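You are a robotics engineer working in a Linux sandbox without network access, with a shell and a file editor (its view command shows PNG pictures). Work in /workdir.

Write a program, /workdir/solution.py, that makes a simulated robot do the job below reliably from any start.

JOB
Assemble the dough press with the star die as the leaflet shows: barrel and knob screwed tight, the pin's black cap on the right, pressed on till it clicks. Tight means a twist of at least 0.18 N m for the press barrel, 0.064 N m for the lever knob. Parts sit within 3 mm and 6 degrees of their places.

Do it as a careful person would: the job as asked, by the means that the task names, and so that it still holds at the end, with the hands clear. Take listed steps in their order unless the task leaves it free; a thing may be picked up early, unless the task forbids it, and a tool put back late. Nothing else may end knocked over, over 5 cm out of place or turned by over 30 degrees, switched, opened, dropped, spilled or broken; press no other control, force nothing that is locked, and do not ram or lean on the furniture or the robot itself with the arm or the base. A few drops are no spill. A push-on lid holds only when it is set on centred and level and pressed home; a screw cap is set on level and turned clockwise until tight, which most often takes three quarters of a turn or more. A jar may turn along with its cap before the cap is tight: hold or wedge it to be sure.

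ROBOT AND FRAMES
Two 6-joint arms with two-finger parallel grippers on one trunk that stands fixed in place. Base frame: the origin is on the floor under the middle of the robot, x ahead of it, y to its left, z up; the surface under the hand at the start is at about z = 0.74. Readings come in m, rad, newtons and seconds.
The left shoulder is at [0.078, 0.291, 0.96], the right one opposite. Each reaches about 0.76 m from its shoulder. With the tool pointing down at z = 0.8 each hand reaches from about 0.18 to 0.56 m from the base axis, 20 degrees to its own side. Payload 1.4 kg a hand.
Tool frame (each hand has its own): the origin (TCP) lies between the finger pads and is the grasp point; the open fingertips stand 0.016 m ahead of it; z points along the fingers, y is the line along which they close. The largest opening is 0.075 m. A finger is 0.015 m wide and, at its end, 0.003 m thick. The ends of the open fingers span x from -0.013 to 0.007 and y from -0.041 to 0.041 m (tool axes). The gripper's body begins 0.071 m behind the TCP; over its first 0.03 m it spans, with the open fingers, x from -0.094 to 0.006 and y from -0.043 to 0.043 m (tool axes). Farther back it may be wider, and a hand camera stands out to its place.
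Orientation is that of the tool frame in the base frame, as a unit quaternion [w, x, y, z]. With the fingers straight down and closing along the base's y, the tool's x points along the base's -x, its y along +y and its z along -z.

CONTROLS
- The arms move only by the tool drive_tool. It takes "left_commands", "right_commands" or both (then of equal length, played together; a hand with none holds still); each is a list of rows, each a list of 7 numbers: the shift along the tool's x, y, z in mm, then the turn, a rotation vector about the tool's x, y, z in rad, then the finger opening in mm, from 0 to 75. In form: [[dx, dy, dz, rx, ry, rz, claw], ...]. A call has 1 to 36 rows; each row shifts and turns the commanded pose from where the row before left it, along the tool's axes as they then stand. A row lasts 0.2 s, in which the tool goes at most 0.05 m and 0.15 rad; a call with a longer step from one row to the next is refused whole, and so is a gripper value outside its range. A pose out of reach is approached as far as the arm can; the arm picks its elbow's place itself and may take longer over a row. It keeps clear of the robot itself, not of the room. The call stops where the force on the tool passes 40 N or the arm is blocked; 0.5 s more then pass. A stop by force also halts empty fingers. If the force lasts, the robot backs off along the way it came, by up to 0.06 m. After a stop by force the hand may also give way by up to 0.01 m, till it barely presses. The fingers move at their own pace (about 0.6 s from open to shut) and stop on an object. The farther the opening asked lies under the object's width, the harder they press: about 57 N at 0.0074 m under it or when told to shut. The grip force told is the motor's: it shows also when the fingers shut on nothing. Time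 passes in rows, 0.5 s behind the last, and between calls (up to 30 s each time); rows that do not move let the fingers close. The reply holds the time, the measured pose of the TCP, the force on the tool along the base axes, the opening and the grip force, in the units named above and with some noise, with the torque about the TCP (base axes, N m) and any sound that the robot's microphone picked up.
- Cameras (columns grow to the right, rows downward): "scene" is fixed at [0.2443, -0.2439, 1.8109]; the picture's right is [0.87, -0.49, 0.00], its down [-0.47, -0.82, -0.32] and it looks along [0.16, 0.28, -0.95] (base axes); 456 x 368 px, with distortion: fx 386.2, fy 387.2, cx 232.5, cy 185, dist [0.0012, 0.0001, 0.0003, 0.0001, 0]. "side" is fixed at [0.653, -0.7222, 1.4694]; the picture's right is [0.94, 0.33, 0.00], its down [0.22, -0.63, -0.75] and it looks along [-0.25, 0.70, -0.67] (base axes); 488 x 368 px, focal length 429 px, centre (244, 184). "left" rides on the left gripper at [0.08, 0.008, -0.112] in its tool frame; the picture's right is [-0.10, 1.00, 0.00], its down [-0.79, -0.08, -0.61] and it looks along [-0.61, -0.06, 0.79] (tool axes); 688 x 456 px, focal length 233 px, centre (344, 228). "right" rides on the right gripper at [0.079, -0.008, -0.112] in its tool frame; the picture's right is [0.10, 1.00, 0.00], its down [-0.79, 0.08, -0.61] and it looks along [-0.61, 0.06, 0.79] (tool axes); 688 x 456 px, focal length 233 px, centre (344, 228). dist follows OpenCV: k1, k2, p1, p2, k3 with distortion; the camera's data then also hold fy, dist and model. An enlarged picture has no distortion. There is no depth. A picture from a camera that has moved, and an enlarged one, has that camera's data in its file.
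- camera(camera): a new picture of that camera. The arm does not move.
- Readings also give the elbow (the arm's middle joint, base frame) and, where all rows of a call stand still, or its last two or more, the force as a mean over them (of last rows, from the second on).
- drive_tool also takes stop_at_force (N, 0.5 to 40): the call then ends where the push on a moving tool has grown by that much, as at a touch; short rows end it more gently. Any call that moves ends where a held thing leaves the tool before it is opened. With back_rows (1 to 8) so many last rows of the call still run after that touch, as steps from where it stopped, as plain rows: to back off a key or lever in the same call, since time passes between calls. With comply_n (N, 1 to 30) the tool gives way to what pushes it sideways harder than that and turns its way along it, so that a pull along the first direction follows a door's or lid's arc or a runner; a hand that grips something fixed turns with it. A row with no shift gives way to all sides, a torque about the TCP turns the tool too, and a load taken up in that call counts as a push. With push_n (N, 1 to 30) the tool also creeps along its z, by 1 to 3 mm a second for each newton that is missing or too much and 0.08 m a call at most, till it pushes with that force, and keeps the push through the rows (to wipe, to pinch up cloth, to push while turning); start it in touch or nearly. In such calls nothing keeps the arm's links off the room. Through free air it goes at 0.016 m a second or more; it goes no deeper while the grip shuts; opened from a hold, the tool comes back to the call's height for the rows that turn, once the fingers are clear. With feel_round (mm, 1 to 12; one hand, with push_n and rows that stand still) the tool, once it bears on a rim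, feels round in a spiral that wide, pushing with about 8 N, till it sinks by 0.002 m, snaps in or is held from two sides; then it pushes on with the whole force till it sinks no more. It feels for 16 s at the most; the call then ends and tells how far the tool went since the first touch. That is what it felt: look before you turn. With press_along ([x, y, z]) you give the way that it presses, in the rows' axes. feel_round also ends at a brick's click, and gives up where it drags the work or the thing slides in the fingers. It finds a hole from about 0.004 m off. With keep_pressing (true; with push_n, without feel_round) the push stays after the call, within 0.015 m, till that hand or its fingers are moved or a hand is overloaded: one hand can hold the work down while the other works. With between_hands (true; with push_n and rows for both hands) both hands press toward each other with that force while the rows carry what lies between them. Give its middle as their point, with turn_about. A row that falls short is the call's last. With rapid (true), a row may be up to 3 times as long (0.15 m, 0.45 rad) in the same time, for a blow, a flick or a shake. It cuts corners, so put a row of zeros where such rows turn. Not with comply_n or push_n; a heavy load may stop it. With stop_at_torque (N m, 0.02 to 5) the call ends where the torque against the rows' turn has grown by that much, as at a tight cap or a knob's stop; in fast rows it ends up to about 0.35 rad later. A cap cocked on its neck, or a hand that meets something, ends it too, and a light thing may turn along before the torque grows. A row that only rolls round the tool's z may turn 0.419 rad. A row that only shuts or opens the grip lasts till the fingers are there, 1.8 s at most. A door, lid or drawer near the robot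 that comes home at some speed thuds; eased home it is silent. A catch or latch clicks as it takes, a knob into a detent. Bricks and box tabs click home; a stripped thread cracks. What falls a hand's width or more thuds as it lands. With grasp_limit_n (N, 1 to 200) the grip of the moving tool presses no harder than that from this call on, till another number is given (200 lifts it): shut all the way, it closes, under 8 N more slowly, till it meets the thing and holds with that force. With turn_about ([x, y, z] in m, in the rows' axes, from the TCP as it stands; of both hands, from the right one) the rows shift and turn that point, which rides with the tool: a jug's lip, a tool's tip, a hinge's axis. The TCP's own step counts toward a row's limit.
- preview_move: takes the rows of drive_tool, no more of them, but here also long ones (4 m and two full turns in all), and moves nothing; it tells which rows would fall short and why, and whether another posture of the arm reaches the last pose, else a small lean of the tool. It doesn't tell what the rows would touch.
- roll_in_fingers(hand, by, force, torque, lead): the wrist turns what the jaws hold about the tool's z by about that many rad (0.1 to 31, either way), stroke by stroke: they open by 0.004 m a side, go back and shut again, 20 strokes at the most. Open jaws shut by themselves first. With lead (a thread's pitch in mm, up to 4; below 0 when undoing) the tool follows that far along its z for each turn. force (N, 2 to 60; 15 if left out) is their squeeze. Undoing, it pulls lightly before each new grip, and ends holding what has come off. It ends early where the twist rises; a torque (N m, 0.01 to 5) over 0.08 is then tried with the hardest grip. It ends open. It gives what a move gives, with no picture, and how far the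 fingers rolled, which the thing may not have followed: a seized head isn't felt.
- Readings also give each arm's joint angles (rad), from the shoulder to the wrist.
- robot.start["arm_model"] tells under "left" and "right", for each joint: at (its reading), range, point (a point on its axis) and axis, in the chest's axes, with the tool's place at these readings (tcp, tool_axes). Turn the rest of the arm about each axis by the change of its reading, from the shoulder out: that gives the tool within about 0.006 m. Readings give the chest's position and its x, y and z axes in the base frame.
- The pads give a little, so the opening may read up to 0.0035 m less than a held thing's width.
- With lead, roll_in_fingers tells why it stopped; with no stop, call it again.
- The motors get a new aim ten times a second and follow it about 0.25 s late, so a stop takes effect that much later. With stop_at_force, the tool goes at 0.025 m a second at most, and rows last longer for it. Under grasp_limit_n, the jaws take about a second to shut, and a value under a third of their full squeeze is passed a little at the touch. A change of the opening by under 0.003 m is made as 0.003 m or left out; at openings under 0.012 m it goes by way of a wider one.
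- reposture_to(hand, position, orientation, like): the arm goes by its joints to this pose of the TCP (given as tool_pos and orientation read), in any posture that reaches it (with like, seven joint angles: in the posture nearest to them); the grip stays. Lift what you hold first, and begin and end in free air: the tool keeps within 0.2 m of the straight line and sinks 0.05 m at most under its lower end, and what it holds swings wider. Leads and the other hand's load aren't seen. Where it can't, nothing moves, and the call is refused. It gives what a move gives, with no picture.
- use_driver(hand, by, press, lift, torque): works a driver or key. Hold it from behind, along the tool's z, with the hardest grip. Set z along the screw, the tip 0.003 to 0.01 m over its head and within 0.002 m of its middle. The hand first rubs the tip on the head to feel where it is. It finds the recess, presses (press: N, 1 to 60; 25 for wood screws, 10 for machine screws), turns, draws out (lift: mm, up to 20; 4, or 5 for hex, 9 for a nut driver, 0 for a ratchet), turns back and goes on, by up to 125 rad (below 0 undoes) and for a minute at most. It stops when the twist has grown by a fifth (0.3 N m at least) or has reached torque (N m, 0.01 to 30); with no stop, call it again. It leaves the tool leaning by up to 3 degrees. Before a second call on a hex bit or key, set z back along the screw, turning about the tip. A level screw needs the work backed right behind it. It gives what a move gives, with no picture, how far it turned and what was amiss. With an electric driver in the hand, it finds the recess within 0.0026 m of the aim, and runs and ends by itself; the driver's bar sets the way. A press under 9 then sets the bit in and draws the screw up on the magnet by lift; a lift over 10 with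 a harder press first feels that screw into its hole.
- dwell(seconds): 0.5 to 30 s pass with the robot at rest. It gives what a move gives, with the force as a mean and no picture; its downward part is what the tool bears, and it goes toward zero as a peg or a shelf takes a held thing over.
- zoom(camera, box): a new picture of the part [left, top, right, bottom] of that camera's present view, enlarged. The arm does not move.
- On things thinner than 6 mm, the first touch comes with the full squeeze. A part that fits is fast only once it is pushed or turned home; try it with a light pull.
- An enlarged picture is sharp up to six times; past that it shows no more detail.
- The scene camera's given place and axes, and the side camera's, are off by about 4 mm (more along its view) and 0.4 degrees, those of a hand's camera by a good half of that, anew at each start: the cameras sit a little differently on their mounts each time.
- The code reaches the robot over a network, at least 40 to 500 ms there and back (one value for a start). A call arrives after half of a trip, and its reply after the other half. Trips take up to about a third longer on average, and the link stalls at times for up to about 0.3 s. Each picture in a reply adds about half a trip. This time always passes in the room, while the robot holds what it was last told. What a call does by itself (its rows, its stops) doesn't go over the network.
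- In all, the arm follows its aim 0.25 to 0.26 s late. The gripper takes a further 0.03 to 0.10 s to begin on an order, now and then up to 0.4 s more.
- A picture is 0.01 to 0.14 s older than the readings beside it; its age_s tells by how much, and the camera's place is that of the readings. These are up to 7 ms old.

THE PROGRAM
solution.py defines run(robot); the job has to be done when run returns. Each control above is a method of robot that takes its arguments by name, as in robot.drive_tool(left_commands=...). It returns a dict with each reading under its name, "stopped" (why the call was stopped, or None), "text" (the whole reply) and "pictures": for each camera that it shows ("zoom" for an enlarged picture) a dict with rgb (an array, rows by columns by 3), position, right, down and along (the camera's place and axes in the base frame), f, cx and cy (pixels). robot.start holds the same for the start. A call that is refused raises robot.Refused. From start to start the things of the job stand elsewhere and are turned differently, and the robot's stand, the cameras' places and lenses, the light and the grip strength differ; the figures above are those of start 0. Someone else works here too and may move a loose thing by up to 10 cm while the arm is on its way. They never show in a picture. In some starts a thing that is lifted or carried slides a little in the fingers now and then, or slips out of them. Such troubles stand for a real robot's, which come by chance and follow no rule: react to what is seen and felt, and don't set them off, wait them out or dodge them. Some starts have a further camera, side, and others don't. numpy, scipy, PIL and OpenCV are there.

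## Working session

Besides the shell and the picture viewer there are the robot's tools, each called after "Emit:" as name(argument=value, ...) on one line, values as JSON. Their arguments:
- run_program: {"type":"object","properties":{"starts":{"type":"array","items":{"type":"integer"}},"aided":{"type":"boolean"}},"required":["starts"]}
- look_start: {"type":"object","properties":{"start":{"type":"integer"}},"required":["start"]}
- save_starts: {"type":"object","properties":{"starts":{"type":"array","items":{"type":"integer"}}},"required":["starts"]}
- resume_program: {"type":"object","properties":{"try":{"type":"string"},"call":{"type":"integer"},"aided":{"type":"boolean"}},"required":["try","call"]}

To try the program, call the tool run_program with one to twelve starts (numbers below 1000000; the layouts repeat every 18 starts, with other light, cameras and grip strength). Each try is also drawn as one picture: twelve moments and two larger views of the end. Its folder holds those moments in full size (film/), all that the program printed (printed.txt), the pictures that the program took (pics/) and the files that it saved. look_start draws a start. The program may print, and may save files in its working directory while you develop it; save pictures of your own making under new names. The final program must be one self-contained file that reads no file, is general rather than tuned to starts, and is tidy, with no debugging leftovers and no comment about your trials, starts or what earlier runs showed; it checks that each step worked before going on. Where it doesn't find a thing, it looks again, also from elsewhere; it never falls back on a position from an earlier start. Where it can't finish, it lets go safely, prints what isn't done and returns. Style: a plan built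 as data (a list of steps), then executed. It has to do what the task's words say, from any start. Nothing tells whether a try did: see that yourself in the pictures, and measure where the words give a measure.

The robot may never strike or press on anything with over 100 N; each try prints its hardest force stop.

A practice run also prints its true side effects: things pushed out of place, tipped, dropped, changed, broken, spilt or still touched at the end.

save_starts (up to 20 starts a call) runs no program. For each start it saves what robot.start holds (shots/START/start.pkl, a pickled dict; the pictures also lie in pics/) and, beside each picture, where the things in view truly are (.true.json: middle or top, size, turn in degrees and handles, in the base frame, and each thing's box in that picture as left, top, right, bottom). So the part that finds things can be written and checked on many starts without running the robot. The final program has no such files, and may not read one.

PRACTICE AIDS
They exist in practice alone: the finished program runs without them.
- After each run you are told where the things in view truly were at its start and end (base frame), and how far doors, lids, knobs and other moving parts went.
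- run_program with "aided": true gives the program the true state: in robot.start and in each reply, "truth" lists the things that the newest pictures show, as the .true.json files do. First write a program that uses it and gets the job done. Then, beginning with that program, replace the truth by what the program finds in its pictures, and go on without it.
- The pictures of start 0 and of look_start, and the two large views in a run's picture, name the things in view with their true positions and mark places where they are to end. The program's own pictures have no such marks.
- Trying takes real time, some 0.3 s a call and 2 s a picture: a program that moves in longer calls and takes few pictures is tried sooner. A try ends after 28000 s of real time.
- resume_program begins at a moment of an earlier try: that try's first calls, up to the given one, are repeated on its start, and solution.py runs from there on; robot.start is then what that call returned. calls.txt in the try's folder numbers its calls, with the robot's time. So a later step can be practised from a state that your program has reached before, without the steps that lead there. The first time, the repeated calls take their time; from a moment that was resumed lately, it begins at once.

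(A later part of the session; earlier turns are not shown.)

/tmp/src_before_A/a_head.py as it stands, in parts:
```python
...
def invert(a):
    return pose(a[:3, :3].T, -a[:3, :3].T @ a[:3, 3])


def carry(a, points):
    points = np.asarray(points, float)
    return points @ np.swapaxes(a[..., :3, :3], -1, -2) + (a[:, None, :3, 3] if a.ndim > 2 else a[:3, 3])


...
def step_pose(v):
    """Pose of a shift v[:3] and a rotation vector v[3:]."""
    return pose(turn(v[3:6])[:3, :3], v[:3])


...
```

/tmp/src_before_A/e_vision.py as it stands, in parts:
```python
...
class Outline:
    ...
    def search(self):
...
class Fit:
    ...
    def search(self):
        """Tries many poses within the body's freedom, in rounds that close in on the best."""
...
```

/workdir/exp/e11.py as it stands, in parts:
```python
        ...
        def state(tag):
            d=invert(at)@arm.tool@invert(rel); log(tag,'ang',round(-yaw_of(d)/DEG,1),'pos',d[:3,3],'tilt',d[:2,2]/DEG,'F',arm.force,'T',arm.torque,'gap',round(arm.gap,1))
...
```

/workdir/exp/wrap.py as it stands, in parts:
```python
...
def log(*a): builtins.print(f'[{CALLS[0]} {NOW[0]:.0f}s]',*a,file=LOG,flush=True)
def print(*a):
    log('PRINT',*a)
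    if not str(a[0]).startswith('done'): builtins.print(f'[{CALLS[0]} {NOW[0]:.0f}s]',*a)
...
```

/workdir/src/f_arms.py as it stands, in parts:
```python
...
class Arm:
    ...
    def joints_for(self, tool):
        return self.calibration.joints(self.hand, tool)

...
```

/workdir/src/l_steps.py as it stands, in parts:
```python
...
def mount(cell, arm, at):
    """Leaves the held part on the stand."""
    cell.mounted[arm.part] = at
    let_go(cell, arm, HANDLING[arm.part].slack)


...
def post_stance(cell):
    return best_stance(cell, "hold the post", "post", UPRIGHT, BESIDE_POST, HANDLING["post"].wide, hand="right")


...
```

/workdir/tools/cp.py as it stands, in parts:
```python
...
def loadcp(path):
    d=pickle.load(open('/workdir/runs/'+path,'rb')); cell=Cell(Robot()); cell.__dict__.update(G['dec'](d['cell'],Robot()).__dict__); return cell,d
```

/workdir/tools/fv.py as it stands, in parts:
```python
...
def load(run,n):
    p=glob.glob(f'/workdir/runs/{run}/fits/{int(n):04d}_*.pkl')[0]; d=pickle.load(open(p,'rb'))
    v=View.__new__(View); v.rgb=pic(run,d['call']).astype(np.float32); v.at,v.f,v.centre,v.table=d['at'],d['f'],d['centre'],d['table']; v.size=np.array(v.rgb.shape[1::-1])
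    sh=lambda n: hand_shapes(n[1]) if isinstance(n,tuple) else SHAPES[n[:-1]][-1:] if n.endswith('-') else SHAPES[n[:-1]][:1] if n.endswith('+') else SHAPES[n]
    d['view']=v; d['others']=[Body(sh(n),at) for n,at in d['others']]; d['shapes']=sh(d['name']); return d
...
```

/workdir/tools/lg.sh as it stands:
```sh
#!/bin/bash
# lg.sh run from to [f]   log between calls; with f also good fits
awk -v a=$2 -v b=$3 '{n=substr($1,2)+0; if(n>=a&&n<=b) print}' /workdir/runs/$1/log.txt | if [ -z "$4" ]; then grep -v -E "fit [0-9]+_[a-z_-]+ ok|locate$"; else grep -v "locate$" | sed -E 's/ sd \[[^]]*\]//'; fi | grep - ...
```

```bash
cd /workdir; tools/lg.sh 038_start17 255 300 | head -40; echo ...; tools/lg.sh 038_start17 345 400 | head -60; sed -n '/^36[0-9] /p' runs/038_start17/moves.txt | cut -c1-200
```

```text
[256 367s] inspect piston right .. -> (right, [0.1 0.1 0.2 -0.2 -0. -0.]) 
[256 367s] true stand [462. 97. -105.] believed [467.97 102.47 -104.9] barrel [0.1 -8.2 110.] piston [0.1 -8.2 130.]
[256 367s] STEP 9 lay the lever in the slot cpu 24
[257 367s] plan_haul lever .. -> <lever left hold 66 mark 0.50 rest (array([395., 300., 740.]), 0)> 
[269 390s] pick <lever left hold 66 mark 0.50 rest (array([395., 300., 740.]), 0)> 
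[272 396s] STOP drive_tool stopped in row 4 (left hand): the held thing left the tool; the commanded pose is now the measured one
[272 396s] TROUBLE the left arm was stopped: stopped in row 4 (left hand): the held thing left the tool; the commanded pose is now the measured one move<settle<put_down<fetch<lay_lever
[272 396s] PRINT trouble with 'lay the lever in the slot': the left arm was stopped: stopped in row 4 (left hand): the held thing left the tool; the commanded pose is now the measured one
[281 408s] survey .. 
[282 408s] STEP 9 lay the lever in the slot cpu 30
[285 413s] fit 0125_lever- BAD sup 0.31 cov 0.63 n 31 f 626 moved [0.1 0.2 0. 0. 0. 0.] sd [0.6 0.4 0.4 0. 0. 0.] stud_evidence
[285 413s] fit 0126_lever- BAD sup 0.09 cov 0.09 n 32 f 626 moved [-0.1 -0.1 0.2 0. 0. 0.] sd [0.6 0.6 0.5 0. 0. 0.] stud_evidence
[285 413s] fit 0127_lever- BAD sup 0.05 cov 0.12 n 8 f 626 moved [0. -0.1 -0. 0. 0. 0.] sd [0.7 0.6 0.7 0. 0. 0.] stud_evidence
[285 413s] fit 0128_lever- BAD sup 0.22 cov 0.03 n 31 f 626 moved [-0.1 -0.3 0.1 0. 0. 0.] sd [0.5 0.4 0.5 0. 0. 0.] stud_evidence
[285 413s] fit 0129_lever- BAD sup 0.18 cov 0.04 n 31 f 626 moved [-0.2 0.1 0.1 0. 0. 0.] sd [0.5 0.5 0.5 0. 0. 0.] stud_evidence
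[285 413s] fit 0130_lever- BAD sup 0.13 cov 0.12 n 8 f 626 moved [-0. -0.1 -0.1 0. 0. 0.] sd [0.6 0.6 0.7 0. 0. 0.] stud_evidence
[288 420s] fit 0134_lever BAD sup 0.42 cov 0.60 n 467 f 671 moved [0. 0.3 0.3 0.7 -0. -0.] sd [0. 0.2 0.1 0.1 0. 0.] rate_poses
[288 420s] fit 0136_lever BAD sup 0.42 cov 0.56 n 476 f 671 moved [0. 0.1 -0.3 -0.7 0. -0.] sd [0. 0.2 0.1 0.1 0. 0.] rate_poses
[288 420s] fit 0137_lever BAD sup 0.42 cov 0.64 n 363 f 671 moved [0. -0.3 0.3 -0.7 0. -0.] sd [0. 0.2 0.1 0.1 0. 0.] rate_poses
[288 420s] fit 0139_lever- BAD sup 0.11 cov 0.03 n 23 f 671 moved [-0.1 0.1 -0.4 0. 0. 0.] sd [0.7 0.7 0.5 0. 0. 0.] stud_evidence
[288 420s] fit 0140_lever- BAD sup 0.14 cov 0.20 n 22 f 671 moved [0.1 0. -0.2 0. 0. 0.] sd [0.6 0.6 0.4 0. 0. 0.] stud_evidence
[288 420s] fit 0141_lever- BAD sup 0.22 cov 0.18 n 23 f 671 moved [-0. 0. -0.3 0. 0. 0.] sd [0.7 0.7 0.4 0. 0. 0.] stud_evidence
[288 420s] fit 0142_lever- BAD sup 0.06 cov 0.10 n 39 f 671 moved [0. -0. -0.2 0. 0. 0.] sd [0.7 0.7 0.4 0. 0. 0.] stud_evidence
[288 420s] fit 0143_lever- BAD sup 0.06 cov 0.19 n 13 f 671 moved [-0. 0. -0. 0. 0. 0.] sd [0.7 0.7 0.6 0. 0. 0.] stud_evidence
[291 428s] fit 0152_lever- BAD sup 0.07 cov 0.02 n 30 f 652 moved [-0.2 0.3 -0.2 0. 0. 0.] sd [0.6 0.6 0.6 0. 0. 0.] stud_evidence
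[291 428s] fit 0153_lever- BAD sup 0.11 cov 0.24 n 20 f 652 moved [0. 0.1 -0. 0. 0. 0.] sd [0.6 0.5 0.5 0. 0. 0.] stud_evidence
[291 428s] fit 0154_lever- BAD sup 0.04 cov 0.14 n 30 f 652 moved [-0.1 -0.1 0. 0. 0. 0.] sd [0.7 0.7 0.5 0. 0. 0.] stud_evidence
[291 428s] fit 0155_lever- BAD sup 0.05 cov 0.11 n 39 f 652 moved [-0. 0.1 0. 0. 0. 0.] sd [0.7 0.6 0.4 0. 0. 0.] stud_evidence
[291 428s] fit 0156_lever- BAD sup 0.09 cov 0.19 n 15 f 652 moved [-0. -0. -0.1 0. 0. 0.] sd [0.7 0.7 0.6 0. 0. 0.] stud_evidence
[293 432s] fit 0165_lever- BAD sup 0.07 cov 0.00 n 47 f 697 moved [0.1 0.1 -0. 0. 0. 0.] sd [0.4 0.5 0.7 0. 0. 0.] stud_evidence
[293 432s] fit 0166_lever- BAD sup 0.00 cov 0.00 n 0 f 697 moved [0. 0. 0. 0. 0. 0.] sd [0.7 0.7 0.7 0. 0. 0.] stud_evidence
[293 432s] fit 0167_lever- BAD sup 0.10 cov 0.17 n 43 f 697 moved [-0.1 0.1 -0.3 0. 0. 0.] sd [0.7 0.5 0.3 0. 0. 0.] stud_evidence
[293 432s] fit 0168_lever- BAD sup 0.04 cov 0.16 n 30 f 697 moved [0. -0. 0. 0. 0. 0.] sd [0.7 0.7 0.5 0. 0. 0.] stud_evidence
[293 432s] fit 0169_lever- BAD sup 0.08 cov 0.21 n 25 f 697 moved [-0.1 0.1 -0.2 0. 0. 0.] sd [0.7 0.6 0.5 0. 0. 0.] stud_evidence
[293 432s] examine lever 
[293 432s] plan_haul lever .. -> <lever left hold 8 mark 0.72 rest None> 
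...
[346 507s] pick <pin left hold 11 mark 0.59 rest None> 
[350 520s] TRUE-MOVE press stand 14 mm to [465. 110. 842.] tilt 7
[350 520s] TRUE-MOVE catch dish 7 mm to [457. 102. 777.] tilt 7
[350 520s] TRUE-MOVE star die 14 mm to [457. 111. 831.] tilt 7
[350 520s] TRUE-MOVE press piston 19 mm to [459. 117. 875.] tilt 8
[350 520s] TRUE-MOVE press lever 25 mm to [474. 120. 929.] tilt 7
[350 520s] TRUE-MOVE press barrel 15 mm to [458. 113. 855.] tilt 7
[350 520s] LAG right [40. 28. 8. 1. -41. 11.] [[1.0, -4.0, -11.0, 3.0, -0.0, 2.0], [3.0, 11.0, 8.0, 5.0, 6.0, 5.0]] settle
[351 524s] TRUE-MOVE press stand 13 mm to [466. 123. 843.] tilt 9
[351 524s] TRUE-MOVE catch dish 13 mm to [457. 115. 778.] tilt 9
[351 524s] TRUE-MOVE star die 14 mm to [459. 125. 832.] tilt 9
[351 524s] TRUE-MOVE press piston 14 mm to [461. 131. 876.] tilt 9
[351 524s] TRUE-MOVE press lever 15 mm to [477. 135. 929.] tilt 9
[351 524s] TRUE-MOVE press barrel 15 mm to [460. 128. 856.] tilt 9
[351 524s] LAG right [48. 37. 12. 1. -67. -0.] [[3.0, -2.0, -9.0, 4.0, -3.0, 3.0], [5.0, 13.0, 6.0, 4.0, 8.0, 5.0]] glide
[352 527s] LAG right [52. 36. 28. 4. -78. 3.] [[4.0, -1.0, -7.0, 4.0, -5.0, 2.0], [6.0, 14.0, 4.0, 4.0, 11.0, 4.0]] glide
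[353 530s] LAG right [56. 35. 30. 3. -74. 11.] [[6.0, 1.0, -3.0, 4.0, -7.0, 3.0], [8.0, 16.0, 8.0, 4.0, 12.0, 2.0]] glide
[354 533s] LAG right [58. 35. 28. 10. -64. 8.] [[8.0, 3.0, -1.0, 4.0, -9.0, 4.0], [10.0, 18.0, 10.0, 4.0, 14.0, 3.0]] glide
[355 534s] LAG right [47. 31. 26. 11. -51. 5.] [[10.0, 5.0, 1.0, 4.0, -11.0, 4.0], [12.0, 20.0, 12.0, 4.0, 16.0, 3.0]] settle
[356 537s] LAG right [62. 35. 31. 16. -61. 10.] [[12.0, 6.0, 3.0, 4.0, -12.0, 4.0], [14.0, 21.0, 14.0, 4.0, 18.0, 3.0]] glide
[357 540s] LAG right [63. 36. 29. 26. -56. 13.] [[13.0, 7.0, 5.0, 6.0, -14.0, 4.0], [15.0, 22.0, 16.0, 6.0, 20.0, 3.0]] glide
[358 542s] LAG right [65. 34. 27. 30. -50. 11.] [[15.0, 8.0, 6.0, 8.0, -16.0, 5.0], [17.0, 23.0, 17.0, 9.0, 21.0, 4.0]] glide
[359 545s] TRUE-MOVE press stand 24 mm to [469. 148. 840.] tilt 4
[359 545s] TRUE-MOVE catch dish 29 mm to [461. 147. 774.] tilt 4
[359 545s] TRUE-MOVE star die 26 mm to [463. 152. 829.] tilt 4
[359 545s] TRUE-MOVE press piston 23 mm to [464. 155. 873.] tilt 4
[359 545s] TRUE-MOVE press lever 16 mm to [479. 152. 927.] tilt 4
[359 545s] TRUE-MOVE press barrel 24 mm to [464. 153. 853.] tilt 4
[359 545s] LAG right [42. 30. 25. 13. -42. 13.] [[17.0, 9.0, 7.0, 10.0, -18.0, 6.0], [19.0, 24.0, 18.0, 10.0, 23.0, 5.0]] glide
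[360 546s] TRUE-MOVE catch dish 5 mm to [464. 149. 771.] tilt 0
[360 546s] TRUE-MOVE star die 5 mm to [462. 150. 825.] tilt 0
[360 546s] TRUE-MOVE press piston 6 mm to [462. 150. 870.] tilt 0
[360 546s] TRUE-MOVE press lever 13 mm to [472. 141. 924.] tilt 0
[360 546s] TRUE-MOVE press barrel 5 mm to [462. 150. 850.] tilt 0
[360 546s] LAG right [31. -24. 8. -34. -4. 26.] [[18.0, 8.0, 7.0, 9.0, -18.0, 6.0], [20.0, 23.0, 18.0, 9.0, 23.0, 5.0]] glide
[361 548s] LAG right [8. -23. 10. -31. 1. 28.] [[17.0, 5.0, 7.0, 6.0, -18.0, 7.0], [19.0, 26.0, 18.0, 13.0, 23.0, 6.0]] glide
[362 550s] LAG right [33. 0. 16. -19. -18. 25.] [[21.0, 5.0, 7.0, 3.0, -19.0, 9.0], [15.0, 26.0, 18.0, 15.0, 22.0, 8.0]] glide
[363 551s] LAG right [12. -24. -6. -35. -1. 23.] [[20.0, 5.0, 5.0, 2.0, -17.0, 10.0], [15.0, 26.0, 16.0, 16.0, 20.0, 9.0]] glide
[364 554s] TROUBLE the fingers missed the post close_on<hold_post<insert_pin
[364 554s] PRINT trouble with 'push the pin in from the left': the fingers missed the post
[372 573s] survey .. 
[373 573s] STEP 10 push the pin in from the left cpu 37
[373 573s] plan_haul pin .. -> <pin left hold 11 mark 0.59 rest None> 
[376 585s] fit 0188_stand BAD sup 0.17 cov 0.60 n 460 f 336 moved [0.3 -0.4 1.6 -0.4 0.2 -0.1] sd [0.6 0.3 0.1 0.1 0.2 0.3] sight
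[377 585s] TROUBLE the stand is not where it was see_stand<hold_post<insert_pin
[377 585s] PRINT trouble with 'push the pin in from the left': the stand is not where it was
[385 604s] survey .. 
[385 604s] plan_haul pin -> <pin left hold 11 mark 0.48 rest (array([382., 85., 744.]), 83)> 
[396 630s] put_down <pin left hold 11 mark 0.48 rest (array([382., 85., 744.]), 83)> 
[396 630s] STEP 10 push the pin in from the left cpu 42
[397 630s] plan_haul pin .. -> <pin left hold 12 mark 0.54 rest None> 
360 {} right n4 claw 58 pos [529.6  75.9 841.5] F [-1.  -4.8 -1.5] T [ 0.01 -0.06  0.05] gap 57.7 grip 0.0
361 {} right n6 claw 58 pos [535.   70.  848.4] F [ 0.3  0.4 -0.4] T [ 0.   -0.01  0.01] gap 57.7 grip 0.0
362 {} right n5 claw 58 pos [532.1  73.8 844.7] F [-0.5 -4.6  0.7] T [0.05 0.01 0.13] gap 57.7 grip 0.0
363 {} right n5 claw 58 pos [534.   71.7 849.1] F [-1.2 -1.3 -1.1] T [-0.07 -0.01  0.02] gap 57.7 grip 0.1
364 {'grasp_limit_n': 40.0} right n1 claw 0 pos [537.   67.1 851.3] F [-1.4 -2.7 -1.2] T [ 0.   -0.02  0.  ] gap 0.0 grip 0.1
365 {} left n3 claw 0 pos [555.5 193.1 924.2] F [-0.5  0.1 -0.1] T [ 0.   -0.03  0.04] gap 20.6 grip 57.9
366 {} left n3 claw 0 pos [554.5 189.5 922.9] F [ 2.4  2.5 -2.1] T [-0.01  0.05 -0.03] gap 20.6 grip 58.5
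367 {} right n3 claw 0 pos [537.   67.  849.4] F [-1.6 -1.5  0.5] T [0.03 0.04 0.03] gap 0.0 grip 0.5
368 {} right n1 claw 58 pos [535.8  69.8 848.4] F [-0.6 -0.6  0.9] T [-0.01  0.    0.01] gap 57.1 grip 0.0
369 {} right n5 claw 58 pos [523.5  39.9 870.4] F [ 1.7  1.2 -0.2] T [ 0.03 -0.02 -0.03] gap 57.1 grip 0.0
```

```bash
cd /workdir; tools/lg.sh 038_start17 322 351 f | head -50; sed -n '/^3[45][0-9] /p' runs/038_start17/moves.txt | cut -c1-200 | head -14; grep -n "0186_\|0187_\|0185_" runs/038_start17/log.txt
```

```text
[324 476s] fit 0179_stand ok sup 0.98 cov 0.93 n 326 f 409 moved [0.7 -0.3 -0.1 -0. -0.1 -0.2] sight
[325 476s] fit 0180_lever ok sup 0.93 cov 0.84 n 286 f 427 moved [-0.2 -0.5 -0.1 -0.3 -0. 0.1] see_mounted
[325 476s] inspect lever left .. -> (left, [-0.2 -0.5 -0.1 -0.3 -0. 0.1]) 
[327 480s] fit 0181_stand ok sup 0.91 cov 0.92 n 755 f 537 moved [-0.3 0.9 2. -0. -0.2 0.3] sight
[332 490s] nudge lever 4.00 -> left 
[333 490s] fit 0182_stand ok sup 0.91 cov 0.92 n 752 f 559 moved [0. -0. 0.9 -0.1 -0.3 0.2] sight
[334 490s] fit 0183_lever ok sup 0.89 cov 0.86 n 421 f 699 moved [0.1 2.7 -1. 0.7 -0.2 0.2] see_mounted
[334 490s] inspect lever left .. -> (left, [0.1 2.7 -1. 0.7 -0.2 0.2]) 
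[334 490s] true stand [462. 97. -105.] believed [468.38 101.72 -104.64] piston [0.1 -8.2 130.] lever [-0.6 6.1 184.]
[334 490s] STEP 10 push the pin in from the left cpu 35
[335 490s] plan_haul pin .. -> <pin left hold 11 mark 0.59 rest None> 
[337 495s] fit 0184_pin- ok sup 0.95 cov 0.91 n 188 f 699 moved [-1.2 1.2 0.1 0. -0. 0.] sight
[343 502s] fit 0185_pin- ok sup 0.98 cov 0.85 n 169 f 699 moved [-0.4 -1.6 -0.6 0.1 0. 0.] sight
[346 507s] fit 0186_pin ok sup 0.87 cov 0.78 n 283 f 712 moved [1. -0.8 -0.4 -0.4 -0.5 -0.] see_load
[346 507s] pick <pin left hold 11 mark 0.59 rest None> 
[349 519s] fit 0187_stand ok sup 0.92 cov 0.93 n 566 f 364 moved [0.3 -1.3 0.5 0.8 0.2 0.4] sight
[350 520s] TRUE-MOVE press stand 14 mm to [465. 110. 842.] tilt 7
[350 520s] TRUE-MOVE catch dish 7 mm to [457. 102. 777.] tilt 7
[350 520s] TRUE-MOVE star die 14 mm to [457. 111. 831.] tilt 7
[350 520s] TRUE-MOVE press piston 19 mm to [459. 117. 875.] tilt 8
[350 520s] TRUE-MOVE press lever 25 mm to [474. 120. 929.] tilt 7
[350 520s] TRUE-MOVE press barrel 15 mm to [458. 113. 855.] tilt 7
[350 520s] LAG right [40. 28. 8. 1. -41. 11.] [[1.0, -4.0, -11.0, 3.0, -0.0, 2.0], [3.0, 11.0, 8.0, 5.0, 6.0, 5.0]] settle
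[351 524s] TRUE-MOVE press stand 13 mm to [466. 123. 843.] tilt 9
[351 524s] TRUE-MOVE catch dish 13 mm to [457. 115. 778.] tilt 9
[351 524s] TRUE-MOVE star die 14 mm to [459. 125. 832.] tilt 9
[351 524s] TRUE-MOVE press piston 14 mm to [461. 131. 876.] tilt 9
[351 524s] TRUE-MOVE press lever 15 mm to [477. 135. 929.] tilt 9
[351 524s] TRUE-MOVE press barrel 15 mm to [460. 128. 856.] tilt 9
[351 524s] LAG right [48. 37. 12. 1. -67. -0.] [[3.0, -2.0, -9.0, 4.0, -3.0, 3.0], [5.0, 13.0, 6.0, 4.0, 8.0, 5.0]] glide
340 {} left n3 claw 48 pos [500.2 278.4 816.6] F [ 0.1 -0.7 -0.3] T [-0.01  0.   -0.01] gap 48.4 grip 0.0
341 {} left n4 claw 48 pos [500.2 278.1 815.7] F [ 0.3 -0.4  0.7] T [ 0.01 -0.01  0.01] gap 48.4 grip 0.1
342 {} left n3 claw 48 pos [498.8 278.  814.3] F [ 0.6  0.3 -0.6] T [ 0.01 -0.07  0.02] gap 48.4 grip 0.1
344 {'grasp_limit_n': 60.0} left n1 claw 0 pos [498.9 277.8 814.4] F [ 0.2  0.6 -0.7] T [-0.01  0.01 -0.01] gap 20.6 grip 57.7
345 {} left n13 claw 0 pos [497.6 279.1 872.4] F [0.1 0.3 0.1] T [ 0.   -0.03  0.01] gap 20.6 grip 57.8
347 {} left n32 claw 0 pos [549.2 181.8 922.4] F [-0.4 -0.2  0.6] T [-0.02  0.01  0.01] gap 20.6 grip 57.7
348 {} right n19 claw 58 pos [533.4  34.8 877.3] F [-2.2 -1.6  0.9] T [-0.01  0.07 -0.04] gap 57.7 grip 0.1
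350 {} right n5 claw 58 pos [548.8  55.  880.8] F [-3.3 -5.8  3.3] T [0.09 0.09 0.16] gap 57.7 grip 0.6
351 {} right n15 claw 58 pos [546.9  62.9 879.1] F [-3.6 -7.3  5.3] T [0.05 0.17 0.26] gap 57.7 grip 0.6
352 {} right n13 claw 58 pos [546.9  62.8 877.4] F [-3.2 -7.8  6.5] T [0.04 0.2  0.3 ] gap 57.7 grip 0.9
353 {} right n13 claw 58 pos [546.8  61.8 873.1] F [-1.9 -8.2  6.5] T [0.06 0.16 0.28] gap 57.7 grip 0.7
354 {} right n12 claw 58 pos [546.8  61.3 869.5] F [-3.1 -8.4  6.7] T [0.07 0.14 0.3 ] gap 57.7 grip 0.1
355 {} right n3 claw 58 pos [547.2  60.6 868.3] F [-2.6 -7.2  5.1] T [0.07 0.14 0.26] gap 57.7 grip 0.1
356 {} right n11 claw 58 pos [546.   61.7 864.6] F [-2.7 -9.9  6.6] T [0.15 0.18 0.3 ] gap 57.7 grip 0.0
289:[343 502s]      fit 0185_pin- ok  sup 0.98 cov 0.85 n 169 f 699 moved [-0.4 -1.6 -0.6  0.1  0.   0. ] sd [0.6 0.2 0.  0.2 0.2 5. ] sight
290:[346 507s]      fit 0186_pin ok  sup 0.87 cov 0.78 n 283 f 712 moved [ 1.  -0.8 -0.4 -0.4 -0.5 -0. ] sd [0.2 0.1 0.1 0.1 0.4 0.7] see_load
292:[349 519s]      fit 0187_stand ok  sup 0.92 cov 0.93 n 566 f 364 moved [ 0.3 -1.3  0.5  0.8  0.2  0.4] sd [0.2 0.1 0.  0.  0.1 0.1] sight
```

```bash
cd /workdir; tools/py fv.py 038_start17 2 1.0 187 188; cat tools/cp.py; ls runs/038_start17/film runs/038_start17/*.pkl; sed -n '345,352p' runs/038_start17/calls.txt | cut -c1-300
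```

```text
# load a checkpoint into the offline harness
from fake import *
import re
src=open('/workdir/exp/wrap.py').read()
exec(src[src.index('def dec('):src.index('def save(')],G)
def loadcp(path):
    d=pickle.load(open('/workdir/runs/'+path,'rb')); cell=Cell(Robot()); cell.__dict__.update(G['dec'](d['cell'],Robot()).__dict__); return cell,d
runs/038_start17/cp_0.pkl
runs/038_start17/cp_113.pkl
runs/038_start17/cp_164.pkl
runs/038_start17/cp_227.pkl
runs/038_start17/cp_256.pkl
runs/038_start17/cp_28.pkl
runs/038_start17/cp_282.pkl
runs/038_start17/cp_334.pkl
runs/038_start17/cp_373.pkl
runs/038_start17/cp_396.pkl
runs/038_start17/cp_41.pkl
runs/038_start17/cp_455.pkl
runs/038_start17/cp_515.pkl
runs/038_start17/cp_54.pkl
runs/038_start17/cp_560.pkl
runs/038_start17/cp_725.pkl
runs/038_start17/cp_752.pkl
runs/038_start17/cp_755.pkl
runs/038_start17/cp_758.pkl
runs/038_start17/cp_88.pkl
runs/038_start17/start.pkl
runs/038_start17/tp_272.pkl
runs/038_start17/tp_364.pkl
runs/038_start17/tp_377.pkl

runs/038_start17/film:
00_0s.png
01_45s.png
02_104s.png
03_163s.png
04_260s.png
05_367s.png
06_490s.png
07_573s.png
08_664s.png
09_788s.png
10_977s.png
11_1199s.png
345 507.1 s drive_tool
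346 507.1 s zoom
347 514.2 s drive_tool
348 518.7 s drive_tool
349 518.7 s zoom
350 520.5 s drive_tool
351 524.0 s drive_tool
352 527.2 s drive_tool
```

View /workdir/view/a.png

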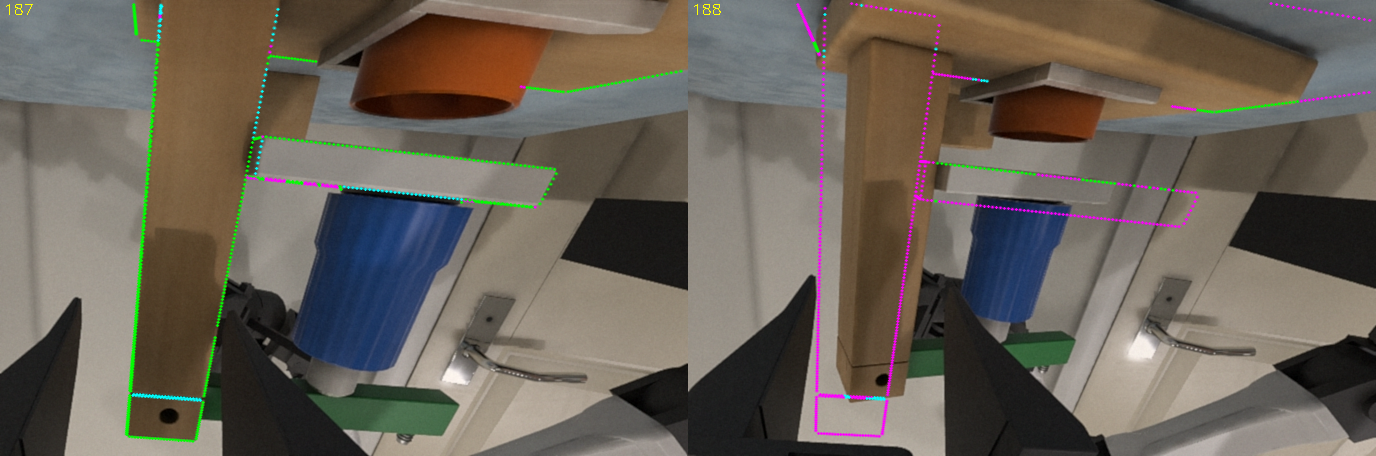

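```bash
cd /workdir; cat > tools/t28.py <<'E'
from cp import *
cell,d=loadcp('038_start17/cp_334.pkl')
f=pickle.load(open('/workdir/runs/038_start17/fits/0187_stand.pkl','rb'))
arm=cell.arms['right']
own=cell.calibration.state[21:42]
tool=f['at']@invert(arm.mount@step_pose(own[15:21]))
S=f['result']
rel=invert(S)@tool
print(rel.round(2))
for s in(-1,1): print('tip',carry(rel,(0,s*28.8,16)))
a,relative=post_stance(cell); print(relative.round(2))
for s in(-1,1): print('tip goal',carry(relative,(0,s*28.8,16)))
print(arm.joints_for(tool), arm.joints_for(S@relative))
print(arm.lag.state)
cell2,d=loadcp('038_start17/tp_364.pkl'); print((invert(S)@cell2.arms['right'].tool).round(2))
print(cell2.arms['right'].exit, carry(invert(S),cell2.arms['right'].exit))
E
tools/py t28.py
```

```text
[[  0.18  -0.01  -0.98  41.58]
 [ -0.    -1.     0.01  90.63]
 [ -0.98   0.    -0.18 128.85]
 [  0.     0.     0.     1.  ]]
tip [ 26.17 119.6  125.9 ]
tip [ 25.52  62.   126.02]
[[  0.17  -0.    -0.98   3.39]
 [ -0.    -1.     0.    79.4 ]
 [ -0.98   0.    -0.17 103.06]
 [  0.     0.     0.     1.  ]]
tip goal [-12.37 108.2  100.28]
tip goal [-12.37  50.6  100.28]
[ 0.4   0.82  0.18 -0.75  0.89 -0.23] [ 0.48  0.95  0.07 -0.8   0.83 -0.2 ]
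[[ 0.    0.  ]
 [-0.    0.01]
 [-0.01  0.01]
 [ 0.    0.  ]
 [-0.    0.01]
 [ 0.    0.  ]]
[[  0.18  -0.01  -0.98   9.85]
 [ -0.02  -1.     0.    86.82]
 [ -0.98   0.02  -0.18 101.  ]
 [  0.     0.     0.     1.  ]]
[535.52  44.51 868.06] [ 38.17  82.24 126.48]
```

```bash
cd /workdir; cat > tools/t29.py <<'E'
from cp import *
import glob,re
K=np.array([(0,79,z) for z in range(30,191,20)]+[(x,y,66) for x in(-31,31) for y in(-38,12)]+[(x,y,20) for x in(-55,55) for y in(-107,0,107)],float)
rows=[]
for run in sorted(glob.glob('/workdir/runs/03[58]_start*')):
    step=0
    for line in open(run+'/log.txt'):
        m=re.search(r'STEP (\d+)',line)
        if m: step=int(m[1])
        m=re.search(r'fit (\d+_stand) (ok|BAD) +sup (\S+) cov (\S+) n (\d+).*sight',line)
        if m:
            f=pickle.load(open(f'{run}/fits/{m[1]}.pkl','rb'))
            p=carry(invert(f['at'])@f['guess'],K); px=233*p[:,:2]/np.maximum(p[:,2:],1)
            k=((np.abs(px)<[330,214]).all(1)&(p[:,2]>20)).sum()
            rows.append((run[-11:],step,k,int(m[5]),float(m[3]),m[2]))
import collections
by=collections.defaultdict(list)
for r in rows: by[r[2]].append(r)
for k in sorted(by): print(k,len(by[k]),'n',np.percentile([r[3] for r in by[k]],[0,10,50]),'steps',sorted({r[1] for r in by[k]}),'bad',sum(r[5]=='BAD' for r in by[k]))
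print([r for r in rows if r[3]<70][:60])
E
tools/py t29.py; for r in runs/03[0-8]_start*; do awk -v r=$r '/STEP/{s=$4} /TRUE-MOVE press stand/{ if($NF>0 && s!=3) print r, "step", s, $0}' $r/log.txt 2>/dev/null; done | cut -c1-140 | head -40
```

```text
0 9 n [13.  13.8 15. ] steps [12] bad 5
1 1 n [71. 71. 71.] steps [12] bad 0
2 8 n [80.  80.7 88. ] steps [12] bad 0
3 1 n [100. 100. 100.] steps [12] bad 0
4 1 n [133. 133. 133.] steps [13] bad 0
5 1 n [108. 108. 108.] steps [11] bad 0
6 12 n [130.  130.6 181. ] steps [3, 6, 11, 13] bad 0
7 21 n [162. 182. 187.] steps [3, 13] bad 0
8 7 n [223.  226.6 238. ] steps [6, 13] bad 0
9 3 n [226.  231.8 255. ] steps [6, 13] bad 0
10 17 n [ 72.  182.6 283. ] steps [3, 6, 12, 13] bad 0
11 24 n [ 68.  202.1 310. ] steps [3, 6, 8, 10, 13] bad 2
12 34 n [ 49.  340.5 544.5] steps [6, 8, 10, 11, 15] bad 0
13 16 n [123.  267.5 420.5] steps [6, 8, 9, 10, 11, 12] bad 0
14 17 n [133.  239.2 539. ] steps [6, 9, 10, 11] bad 0
15 34 n [161.  452.6 506. ] steps [3, 6, 8, 10, 12, 15] bad 0
16 42 n [161.  418.3 469.5] steps [3, 7, 8, 9, 10, 12] bad 1
17 82 n [164.  227.3 362.5] steps [4, 5, 7, 9, 10, 11, 12, 13, 14, 15] bad 0
18 183 n [272.  393.8 460. ] steps [1, 4, 5, 7, 12, 13, 14, 15] bad 0
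19 105 n [258. 290. 585.] steps [1, 3, 4, 5, 6, 9, 10, 11, 14, 16] bad 0
[('038_start13', 12, np.int64(0), 18, 0.81, 'ok'), ('038_start13', 12, np.int64(0), 16, 0.42, 'ok'), ('038_start13', 12, np.int64(0), 13, 0.68, 'BAD'), ('038_start13', 12, np.int64(0), 16, 0.93, 'ok'), ('038_start13', 12, np.int64(0), 14, 0.67, 'BAD'), ('038_start13', 12, np.int64(0), 15, 0.41, 'BAD'), ('038_start13', 12, np.int64(0), 19, 0.82, 'ok'), ('038_start13', 12, np.int64(0), 15, 0.76, 'BAD'), ('038_start13', 12, np.int64(0), 15, 0.68, 'BAD'), ('038_start14', 8, np.int64(11), 68, 0.86, 'ok'), ('038_start14', 8, np.int64(12), 49, 1.0, 'ok')]
runs/030_start5 step 10 [416 655s]   TRUE-MOVE press stand 27 mm to [430.  92. 839.] tilt 3
runs/030_start7 step 7 [254 359s]   TRUE-MOVE press stand 53 mm to [411. 130. 874.] tilt 19
runs/030_start7 step 7 [257 360s]   TRUE-MOVE press stand 16 mm to [401. 135. 863.] tilt 16
runs/033_start0 step 6 [129 247s]   TRUE-MOVE press stand 27 mm to [509.  65. 852.] tilt 10
runs/033_start0 step 6 [131 251s]   TRUE-MOVE press stand 108 mm to [596. 129. 845.] tilt 5
runs/033_start9 step 1 [19 14s]   TRUE-MOVE press stand 19 mm to [463.  -4. 838.] tilt 1
runs/038_start17 step 10 [350 520s]   TRUE-MOVE press stand 14 mm to [465. 110. 842.] tilt 7
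runs/038_start17 step 10 [351 524s]   TRUE-MOVE press stand 13 mm to [466. 123. 843.] tilt 9
runs/038_start17 step 10 [359 545s]   TRUE-MOVE press stand 24 mm to [469. 148. 840.] tilt 4
```

```bash
cd /workdir; tools/lg.sh 030_start7 245 258 | head -24; grep -h "see_threaded.*barrel" runs/038_start*/log.txt | head -0; cat src/k_stand.py
```

```text
[250 346s] slide left off [1.6 -0.9 -2.8]
[250 346s] enter left 51 8 -> [453.2 115.6 832.8 0. -0.2 -99.] 
[251 350s] slide left 3.00 off [1.4 0.3 2.5]
[251 350s] bottom left -> -0.52 
[254 359s] TRUE-MOVE press stand 53 mm to [411. 130. 874.] tilt 19
[254 359s] TRUE-MOVE catch dish 72 mm to [386. 139. 814.] tilt 19
[254 359s] TRUE-MOVE star die 58 mm to [400. 133. 866.] tilt 19
[254 359s] TRUE-MOVE press piston 47 mm to [414. 127. 908.] tilt 19
[254 359s] TRUE-MOVE press barrel 52 mm to [407. 130. 889.] tilt 19
[255 359s] fit 0107_stand BAD sup 0.15 cov 0.57 n 390 f 399 moved [-0.6 -0. 0.2 0.1 0.2 0.2] sd [0.5 0.7 0.6 0.3 0.2 0.3] sight
[256 359s] fit 0108_stand BAD sup 0.16 cov 0.51 n 412 f 384 moved [4. 1.6 0.4 0.1 0.1 2.8] sd [0.4 0.8 0.6 0.3 0.2 0.3] sight
[256 359s] TROUBLE the stand is not where it was see_stand<inspect<drop_in
[256 359s] PRINT trouble with 'put the piston in the barrel': the stand is not where it was
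[257 360s] TRUE-MOVE press stand 16 mm to [401. 135. 863.] tilt 16
[257 360s] TRUE-MOVE catch dish 15 mm to [379. 142. 801.] tilt 16
[257 360s] TRUE-MOVE star die 16 mm to [390. 138. 854.] tilt 16
[257 360s] TRUE-MOVE press piston 16 mm to [403. 132. 897.] tilt 16
[257 360s] TRUE-MOVE press barrel 16 mm to [397. 135. 877.] tilt 16


# ---------------------------------------------------------------- measuring the hands, and setting the stand right

def calibrate(cell):
    """Each hand looks at the stand from three postures that differ widely."""
    for arm in cell.arms.values():
        tools, joints = viewpoints(cell, arm, carry(cell.stand, (0, 10, 70)))
        if not len(tools):
            continue
        taken = [np.median(joints, 0) + 0.1 * cell.troubles * cell.random.normal(size=6)]
        for choose in (np.argmin, np.argmax, np.argmax):
            index = choose(cdist(joints, taken).min(1))
            taken.append(joints[index])
            cell.travel(arm, tools[index])
            cell.see_stand(arm)


STAND_LIFT, STAND_WEIGHT, STAND_MIDDLE = 14.0, 3.5, np.array([0, 28, 45])


def placing(at):
    return np.array([at[0, 3], at[1, 3], yaw_of(at)])


def awkwardness(places):
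    """How ill a place of the stand (x, y, yaw) suits the left hand with the pin and the right one with the post."""
    x, y, yaw = np.moveaxis(places, -1, 0)
    turned = wrap(yaw + 105 * DEG) / DEG
    return ((x - 470) / 65) ** 2 + ((y - 45) / 100) ** 2 + (turned / np.where(turned > 0, 11, 18)) ** 2


def discomfort(cell, places):
    """The awkwardness of some places of the stand, with more where it crowds tall things or has them before its front."""
    cost = awkwardness(places)
    for name, weight in (("pin", 2.0), ("barrel", 0.8), ("piston", 0.5)):
        if name in cell.loose:
            middle = Body(SHAPES[name], cell.loose[name]).corners().mean(0)
            x, y = np.moveaxis(middle[:2] - places[..., :2], -1, 0)
            cos, sin = np.cos(places[..., 2]), np.sin(places[..., 2])
            for spot, radius in (((0, -160), 110), ((0, 60), 150)):
                cost = cost + 3 * weight * np.maximum(1 - np.hypot(cos * x + sin * y - spot[0], cos * y - sin * x - spot[1]) / radius, 0)
    return cost


def footprint_gaps(places, points):
    """The free space between the stand's base at some places and the nearest of some points."""
    x, y = np.moveaxis(points[:, :2] - places[..., None, :2], -1, 0)
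    cos, sin = np.cos(places[..., 2:]), np.sin(places[..., 2:])
    across, along = np.abs(cos * x + sin * y) - BASE_HALF[0], np.abs(cos * y - sin * x) - BASE_HALF[1]
    return (np.hypot(np.maximum(across, 0), np.maximum(along, 0)) + np.minimum(np.maximum(across, along), 0)).min(-1)


def ground_plan(body):
    return np.unique((body.balls()[:, :2] / 8).round(), axis=0) * 8


def works_with_stand_at(cell, place, plan):
    now = cell.calibration.state[42:].copy()
    cell.calibration.state[42:] = place
    works = bool(plan())
    cell.calibration.state[42:] = now
    return works


def is_cut_off(cell, name, place):
    """Whether a loose part can be taken now, but not with the stand at another place."""
    def can_take():
        return pick_stances(cell, name).marks.max() > 0.3

    return can_take() and not works_with_stand_at(cell, place, can_take)


def stand_routes(cell, plan):
    """Ways to shift the stand just above the table, the best first, each with the loose parts that are in its way.

    Given a planning function, they end only where that finds a way.
    """
    start = placing(cell.stand)
    plans = {name: ground_plan(Body(SHAPES[name], at)) for name, at in cell.loose.items() if name != "pin" or at[2, 2] < 0.9}
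    movable = {name: points for name, points in plans.items() if name in SEATS}
    rim = GRID[(cell.inland > 0) & (cell.inland <= 5)][::4]
    fixed = np.concatenate([points for name, points in plans.items() if name not in SEATS] + [rim[:, :2]]
                           + [ground_plan(body) for body in cell.clutter] + [np.c_[cell.backdrop.foot, GRID[0, :, 1]][::3]])
    fixed = fixed[np.linalg.norm(fixed - start[:2], axis=1) < 420]

    def costs(paths):
        def short(points):
            gaps = footprint_gaps(paths, points)
            least = min(footprint_gaps(start, points) - 1, 12)
            return np.maximum(np.maximum(least - gaps.min(1), 24 - gaps[:, -1]), 0)

        blocking = {name: short(points) > 0 for name, points in movable.items()}
        length = np.linalg.norm(np.diff(paths, axis=1) * [1, 1, 100], axis=2).sum(1)
        return discomfort(cell, paths[:, -1]) + 0.4 * short(fixed) + sum(blocking.values()) + 0.002 * length, blocking

    goals = np.array(list(itertools.product(range(430, 521, 10), range(-50, 121, 10), np.arange(-113, -100, 4) * DEG)))
    goals = goals[np.argsort(costs(goals[:, None])[0])]
    goals = itertools.islice((goal for goal in goals[:600:13] if works_with_stand_at(cell, goal, plan)), 4) if plan else goals[:60:3]
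    routes = []
    for goal in goals:
        turned = wrap(goal[2] - start[2])
        for angle in [turned, turned - 2 * np.pi * np.sign(turned)] if abs(turned) > 2.2 else [turned]:
            paths = swerving_paths(cell, start, np.r_[goal[:2], start[2] + angle])
            cost, blocking = costs(paths)
            best = cost.argmin()
            routes.append((cost[best], paths[best], [name for name in blocking if blocking[name][best]]))
    return sorted(routes, key=lambda route: route[0])


def swerving_paths(cell, start, goal, count=120):
    """Random paths between two places of the stand: a shift, a shift with the turn, and another shift."""
    knots = start + np.sort(cell.random.random((count, 2, 1)), 1) * (goal - start)
    knots += cell.random.normal(0, 45, (count, 1, 3)) + cell.random.normal(0, 15, (count, 2, 3))
    knots[0], knots[..., 2] = (start, goal), (start[2], goal[2])
    corners = np.broadcast_arrays(start, knots[:, 0], knots[:, 1], goal)
    pieces = [np.linspace(a, b, steps + 1, axis=1)[:, 1:] for a, b, steps in zip(corners, corners[1:], (4, 14, 4))]
    return np.concatenate([corners[0][:, None]] + pieces, 1)


def first_leg(cell, path):
    """The arm, the hold and the piece of a path with which the fewest and easiest carries of the stand begin."""
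    handling = HANDLING["stand"]
    tools = np.array([on_table(*place) for place in path])[None] @ handling.holds[:, None]
    back, riders = -handling.lift * tools[..., :3, 2].reshape(-1, 3), [Body(SHAPES[name], at) for name, at in cell.mounted.items()]
    hands = np.concatenate([carry_balls(handling.holds @ shift(z=-z), hand_balls(handling.wide)) for z in (0, handling.lift / 2)], 1)
    free = np.array([all(rider.gaps(hand).min() > 4 for rider in riders) for hand in hands])
    marks = np.concatenate([rate_stances(cell, arm, tools, back, handling.wide, ["stand", *cell.mounted], len(path))
                            * free[:, None] * (not arm.part) for arm in cell.arms.values()])
    dislike, effort, leg = np.tile(handling.dislike, 2), np.zeros(len(path)), None
    for first in range(len(path) - 2, -1, -1):
        worst = np.minimum.accumulate(marks[:, first:], 1)[:, 1:]
        efforts = np.where(worst > 0.4, 2 - worst + dislike[:, None] + effort[first + 1:], np.inf)
        effort[first], leg = efforts.min(), np.unravel_index(efforts.argmin(), efforts.shape)
    if np.isinf(effort[0]):
        return None
    arm, hold = divmod(leg[0], len(handling.holds))
    return list(cell.arms.values())[arm], hold, path[:leg[1] + 2]


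def carry_stand(cell, arm, hold, path):
    handling = HANDLING["stand"]
    relative = handling.holds[hold]
    arm.claw = arm.opening = handling.wide
    approach(cell, arm, cell.stand @ relative @ shift(z=-handling.lift))
    at = close_on(cell, arm, "stand", relative, lambda: cell.see_stand(arm))
    take_on(arm, "stand", hold, at, relative)
    grip = invert(at) @ arm.tool @ shift(y=-(invert(at @ relative) @ arm.tool)[1, 3])
    lifted = arm.joints_for(np.array([shift(z=STAND_LIFT) @ on_table(*place) @ grip for place in path]))
    landed = arm.joints_for(on_table(*path[-1]) @ grip)
    postures = np.r_[eased(arm.hand, np.r_[[arm.joints], lifted[:1]], 5), eased(arm.hand, lifted, 11),
                     eased(arm.hand, np.r_[lifted[-1:], [landed]], 4)]
    bearing = np.array([arm.strain(joints, STAND_WEIGHT * EZ, carry(invert(grip), STAND_MIDDLE)) for joints in postures])
    bearing[[0, 1, -2, -1]] *= [[0.3], [0.7], [0.5], [0]]
    stopped = cell.drive({arm: arm.lead(postures)[0][1:] + bearing})
    now = arm.tool @ invert(grip)
    cell.calibration.set_stand(on_table(*placing(now)), 6.0)
    if "lever" in cell.mounted and "pin" not in cell.mounted:
        cell.doubted.add("lever")
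    arm.exit = carry(arm.tool, -handling.lift * EZ)
    let_go(cell, arm, handling.wide)
    if stopped:
        raise Trouble(f"the {arm.hand} arm was stopped: {stopped}")
    cell.see_stand(arm)


def place_stand(cell, plan=None, bearable=1.0):
    """Turns and shifts the stand to where both hands can work on it, and where a planning function finds a way."""
    for _ in range(10):
        find(cell, "stand")
        now = discomfort(cell, placing(cell.stand)) if not plan or plan() else np.inf
        routes = stand_routes(cell, plan) if now > bearable else []
        if not routes or now < min(discomfort(cell, routes[0][1][-1]) + 0.5, routes[0][0] + 1):
            return
        legs = ((first_leg(cell, path), path, blocking) for _, path, blocking in routes[:8])
        leg, path, blocking = next((found for found in legs if found[0]), (None, None, None))
        holding = any(arm.part for arm in cell.arms.values())
        if leg is None and not holding:
            raise Trouble("no way to carry the stand")
        if leg:
            blocking += [name for name in SEATS if name in cell.loose and is_cut_off(cell, name, path[-1])]
        if holding and (leg is None or blocking):
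            empty_hands(cell)
        elif blocking:
            clear_away(cell, blocking[0], [Body(SHAPES["stand"][:1], on_table(*place)) for place in path[::2]])
        else:
            carry_stand(cell, *leg)
    raise Trouble("the stand does not get to a good place")


def clear_away(cell, name, spaces):
    cell.reserved = spaces
    try:
        set_aside(cell, name)
    finally:
        cell.reserved = []


def make_room(cell, plan):
    """Moves whatever keeps a planning function from finding a way: a held part, a loose one or the stand."""
    empty_hands(cell)
    if plan():
        return
    for name, at in [(name, at) for name, at in cell.loose.items() if name in SEATS]:
        cell.loose[name] = shift(z=-1000) @ at
        helps = plan()
        cell.loose[name] = at
        if helps:
            clear_away(cell, name, [Body([Turned("white", [(0, 0), (70, 0), (70, 60), (0, 60)])], on_table(*at[:2, 3]))])
            return
    place_stand(cell, plan)
```

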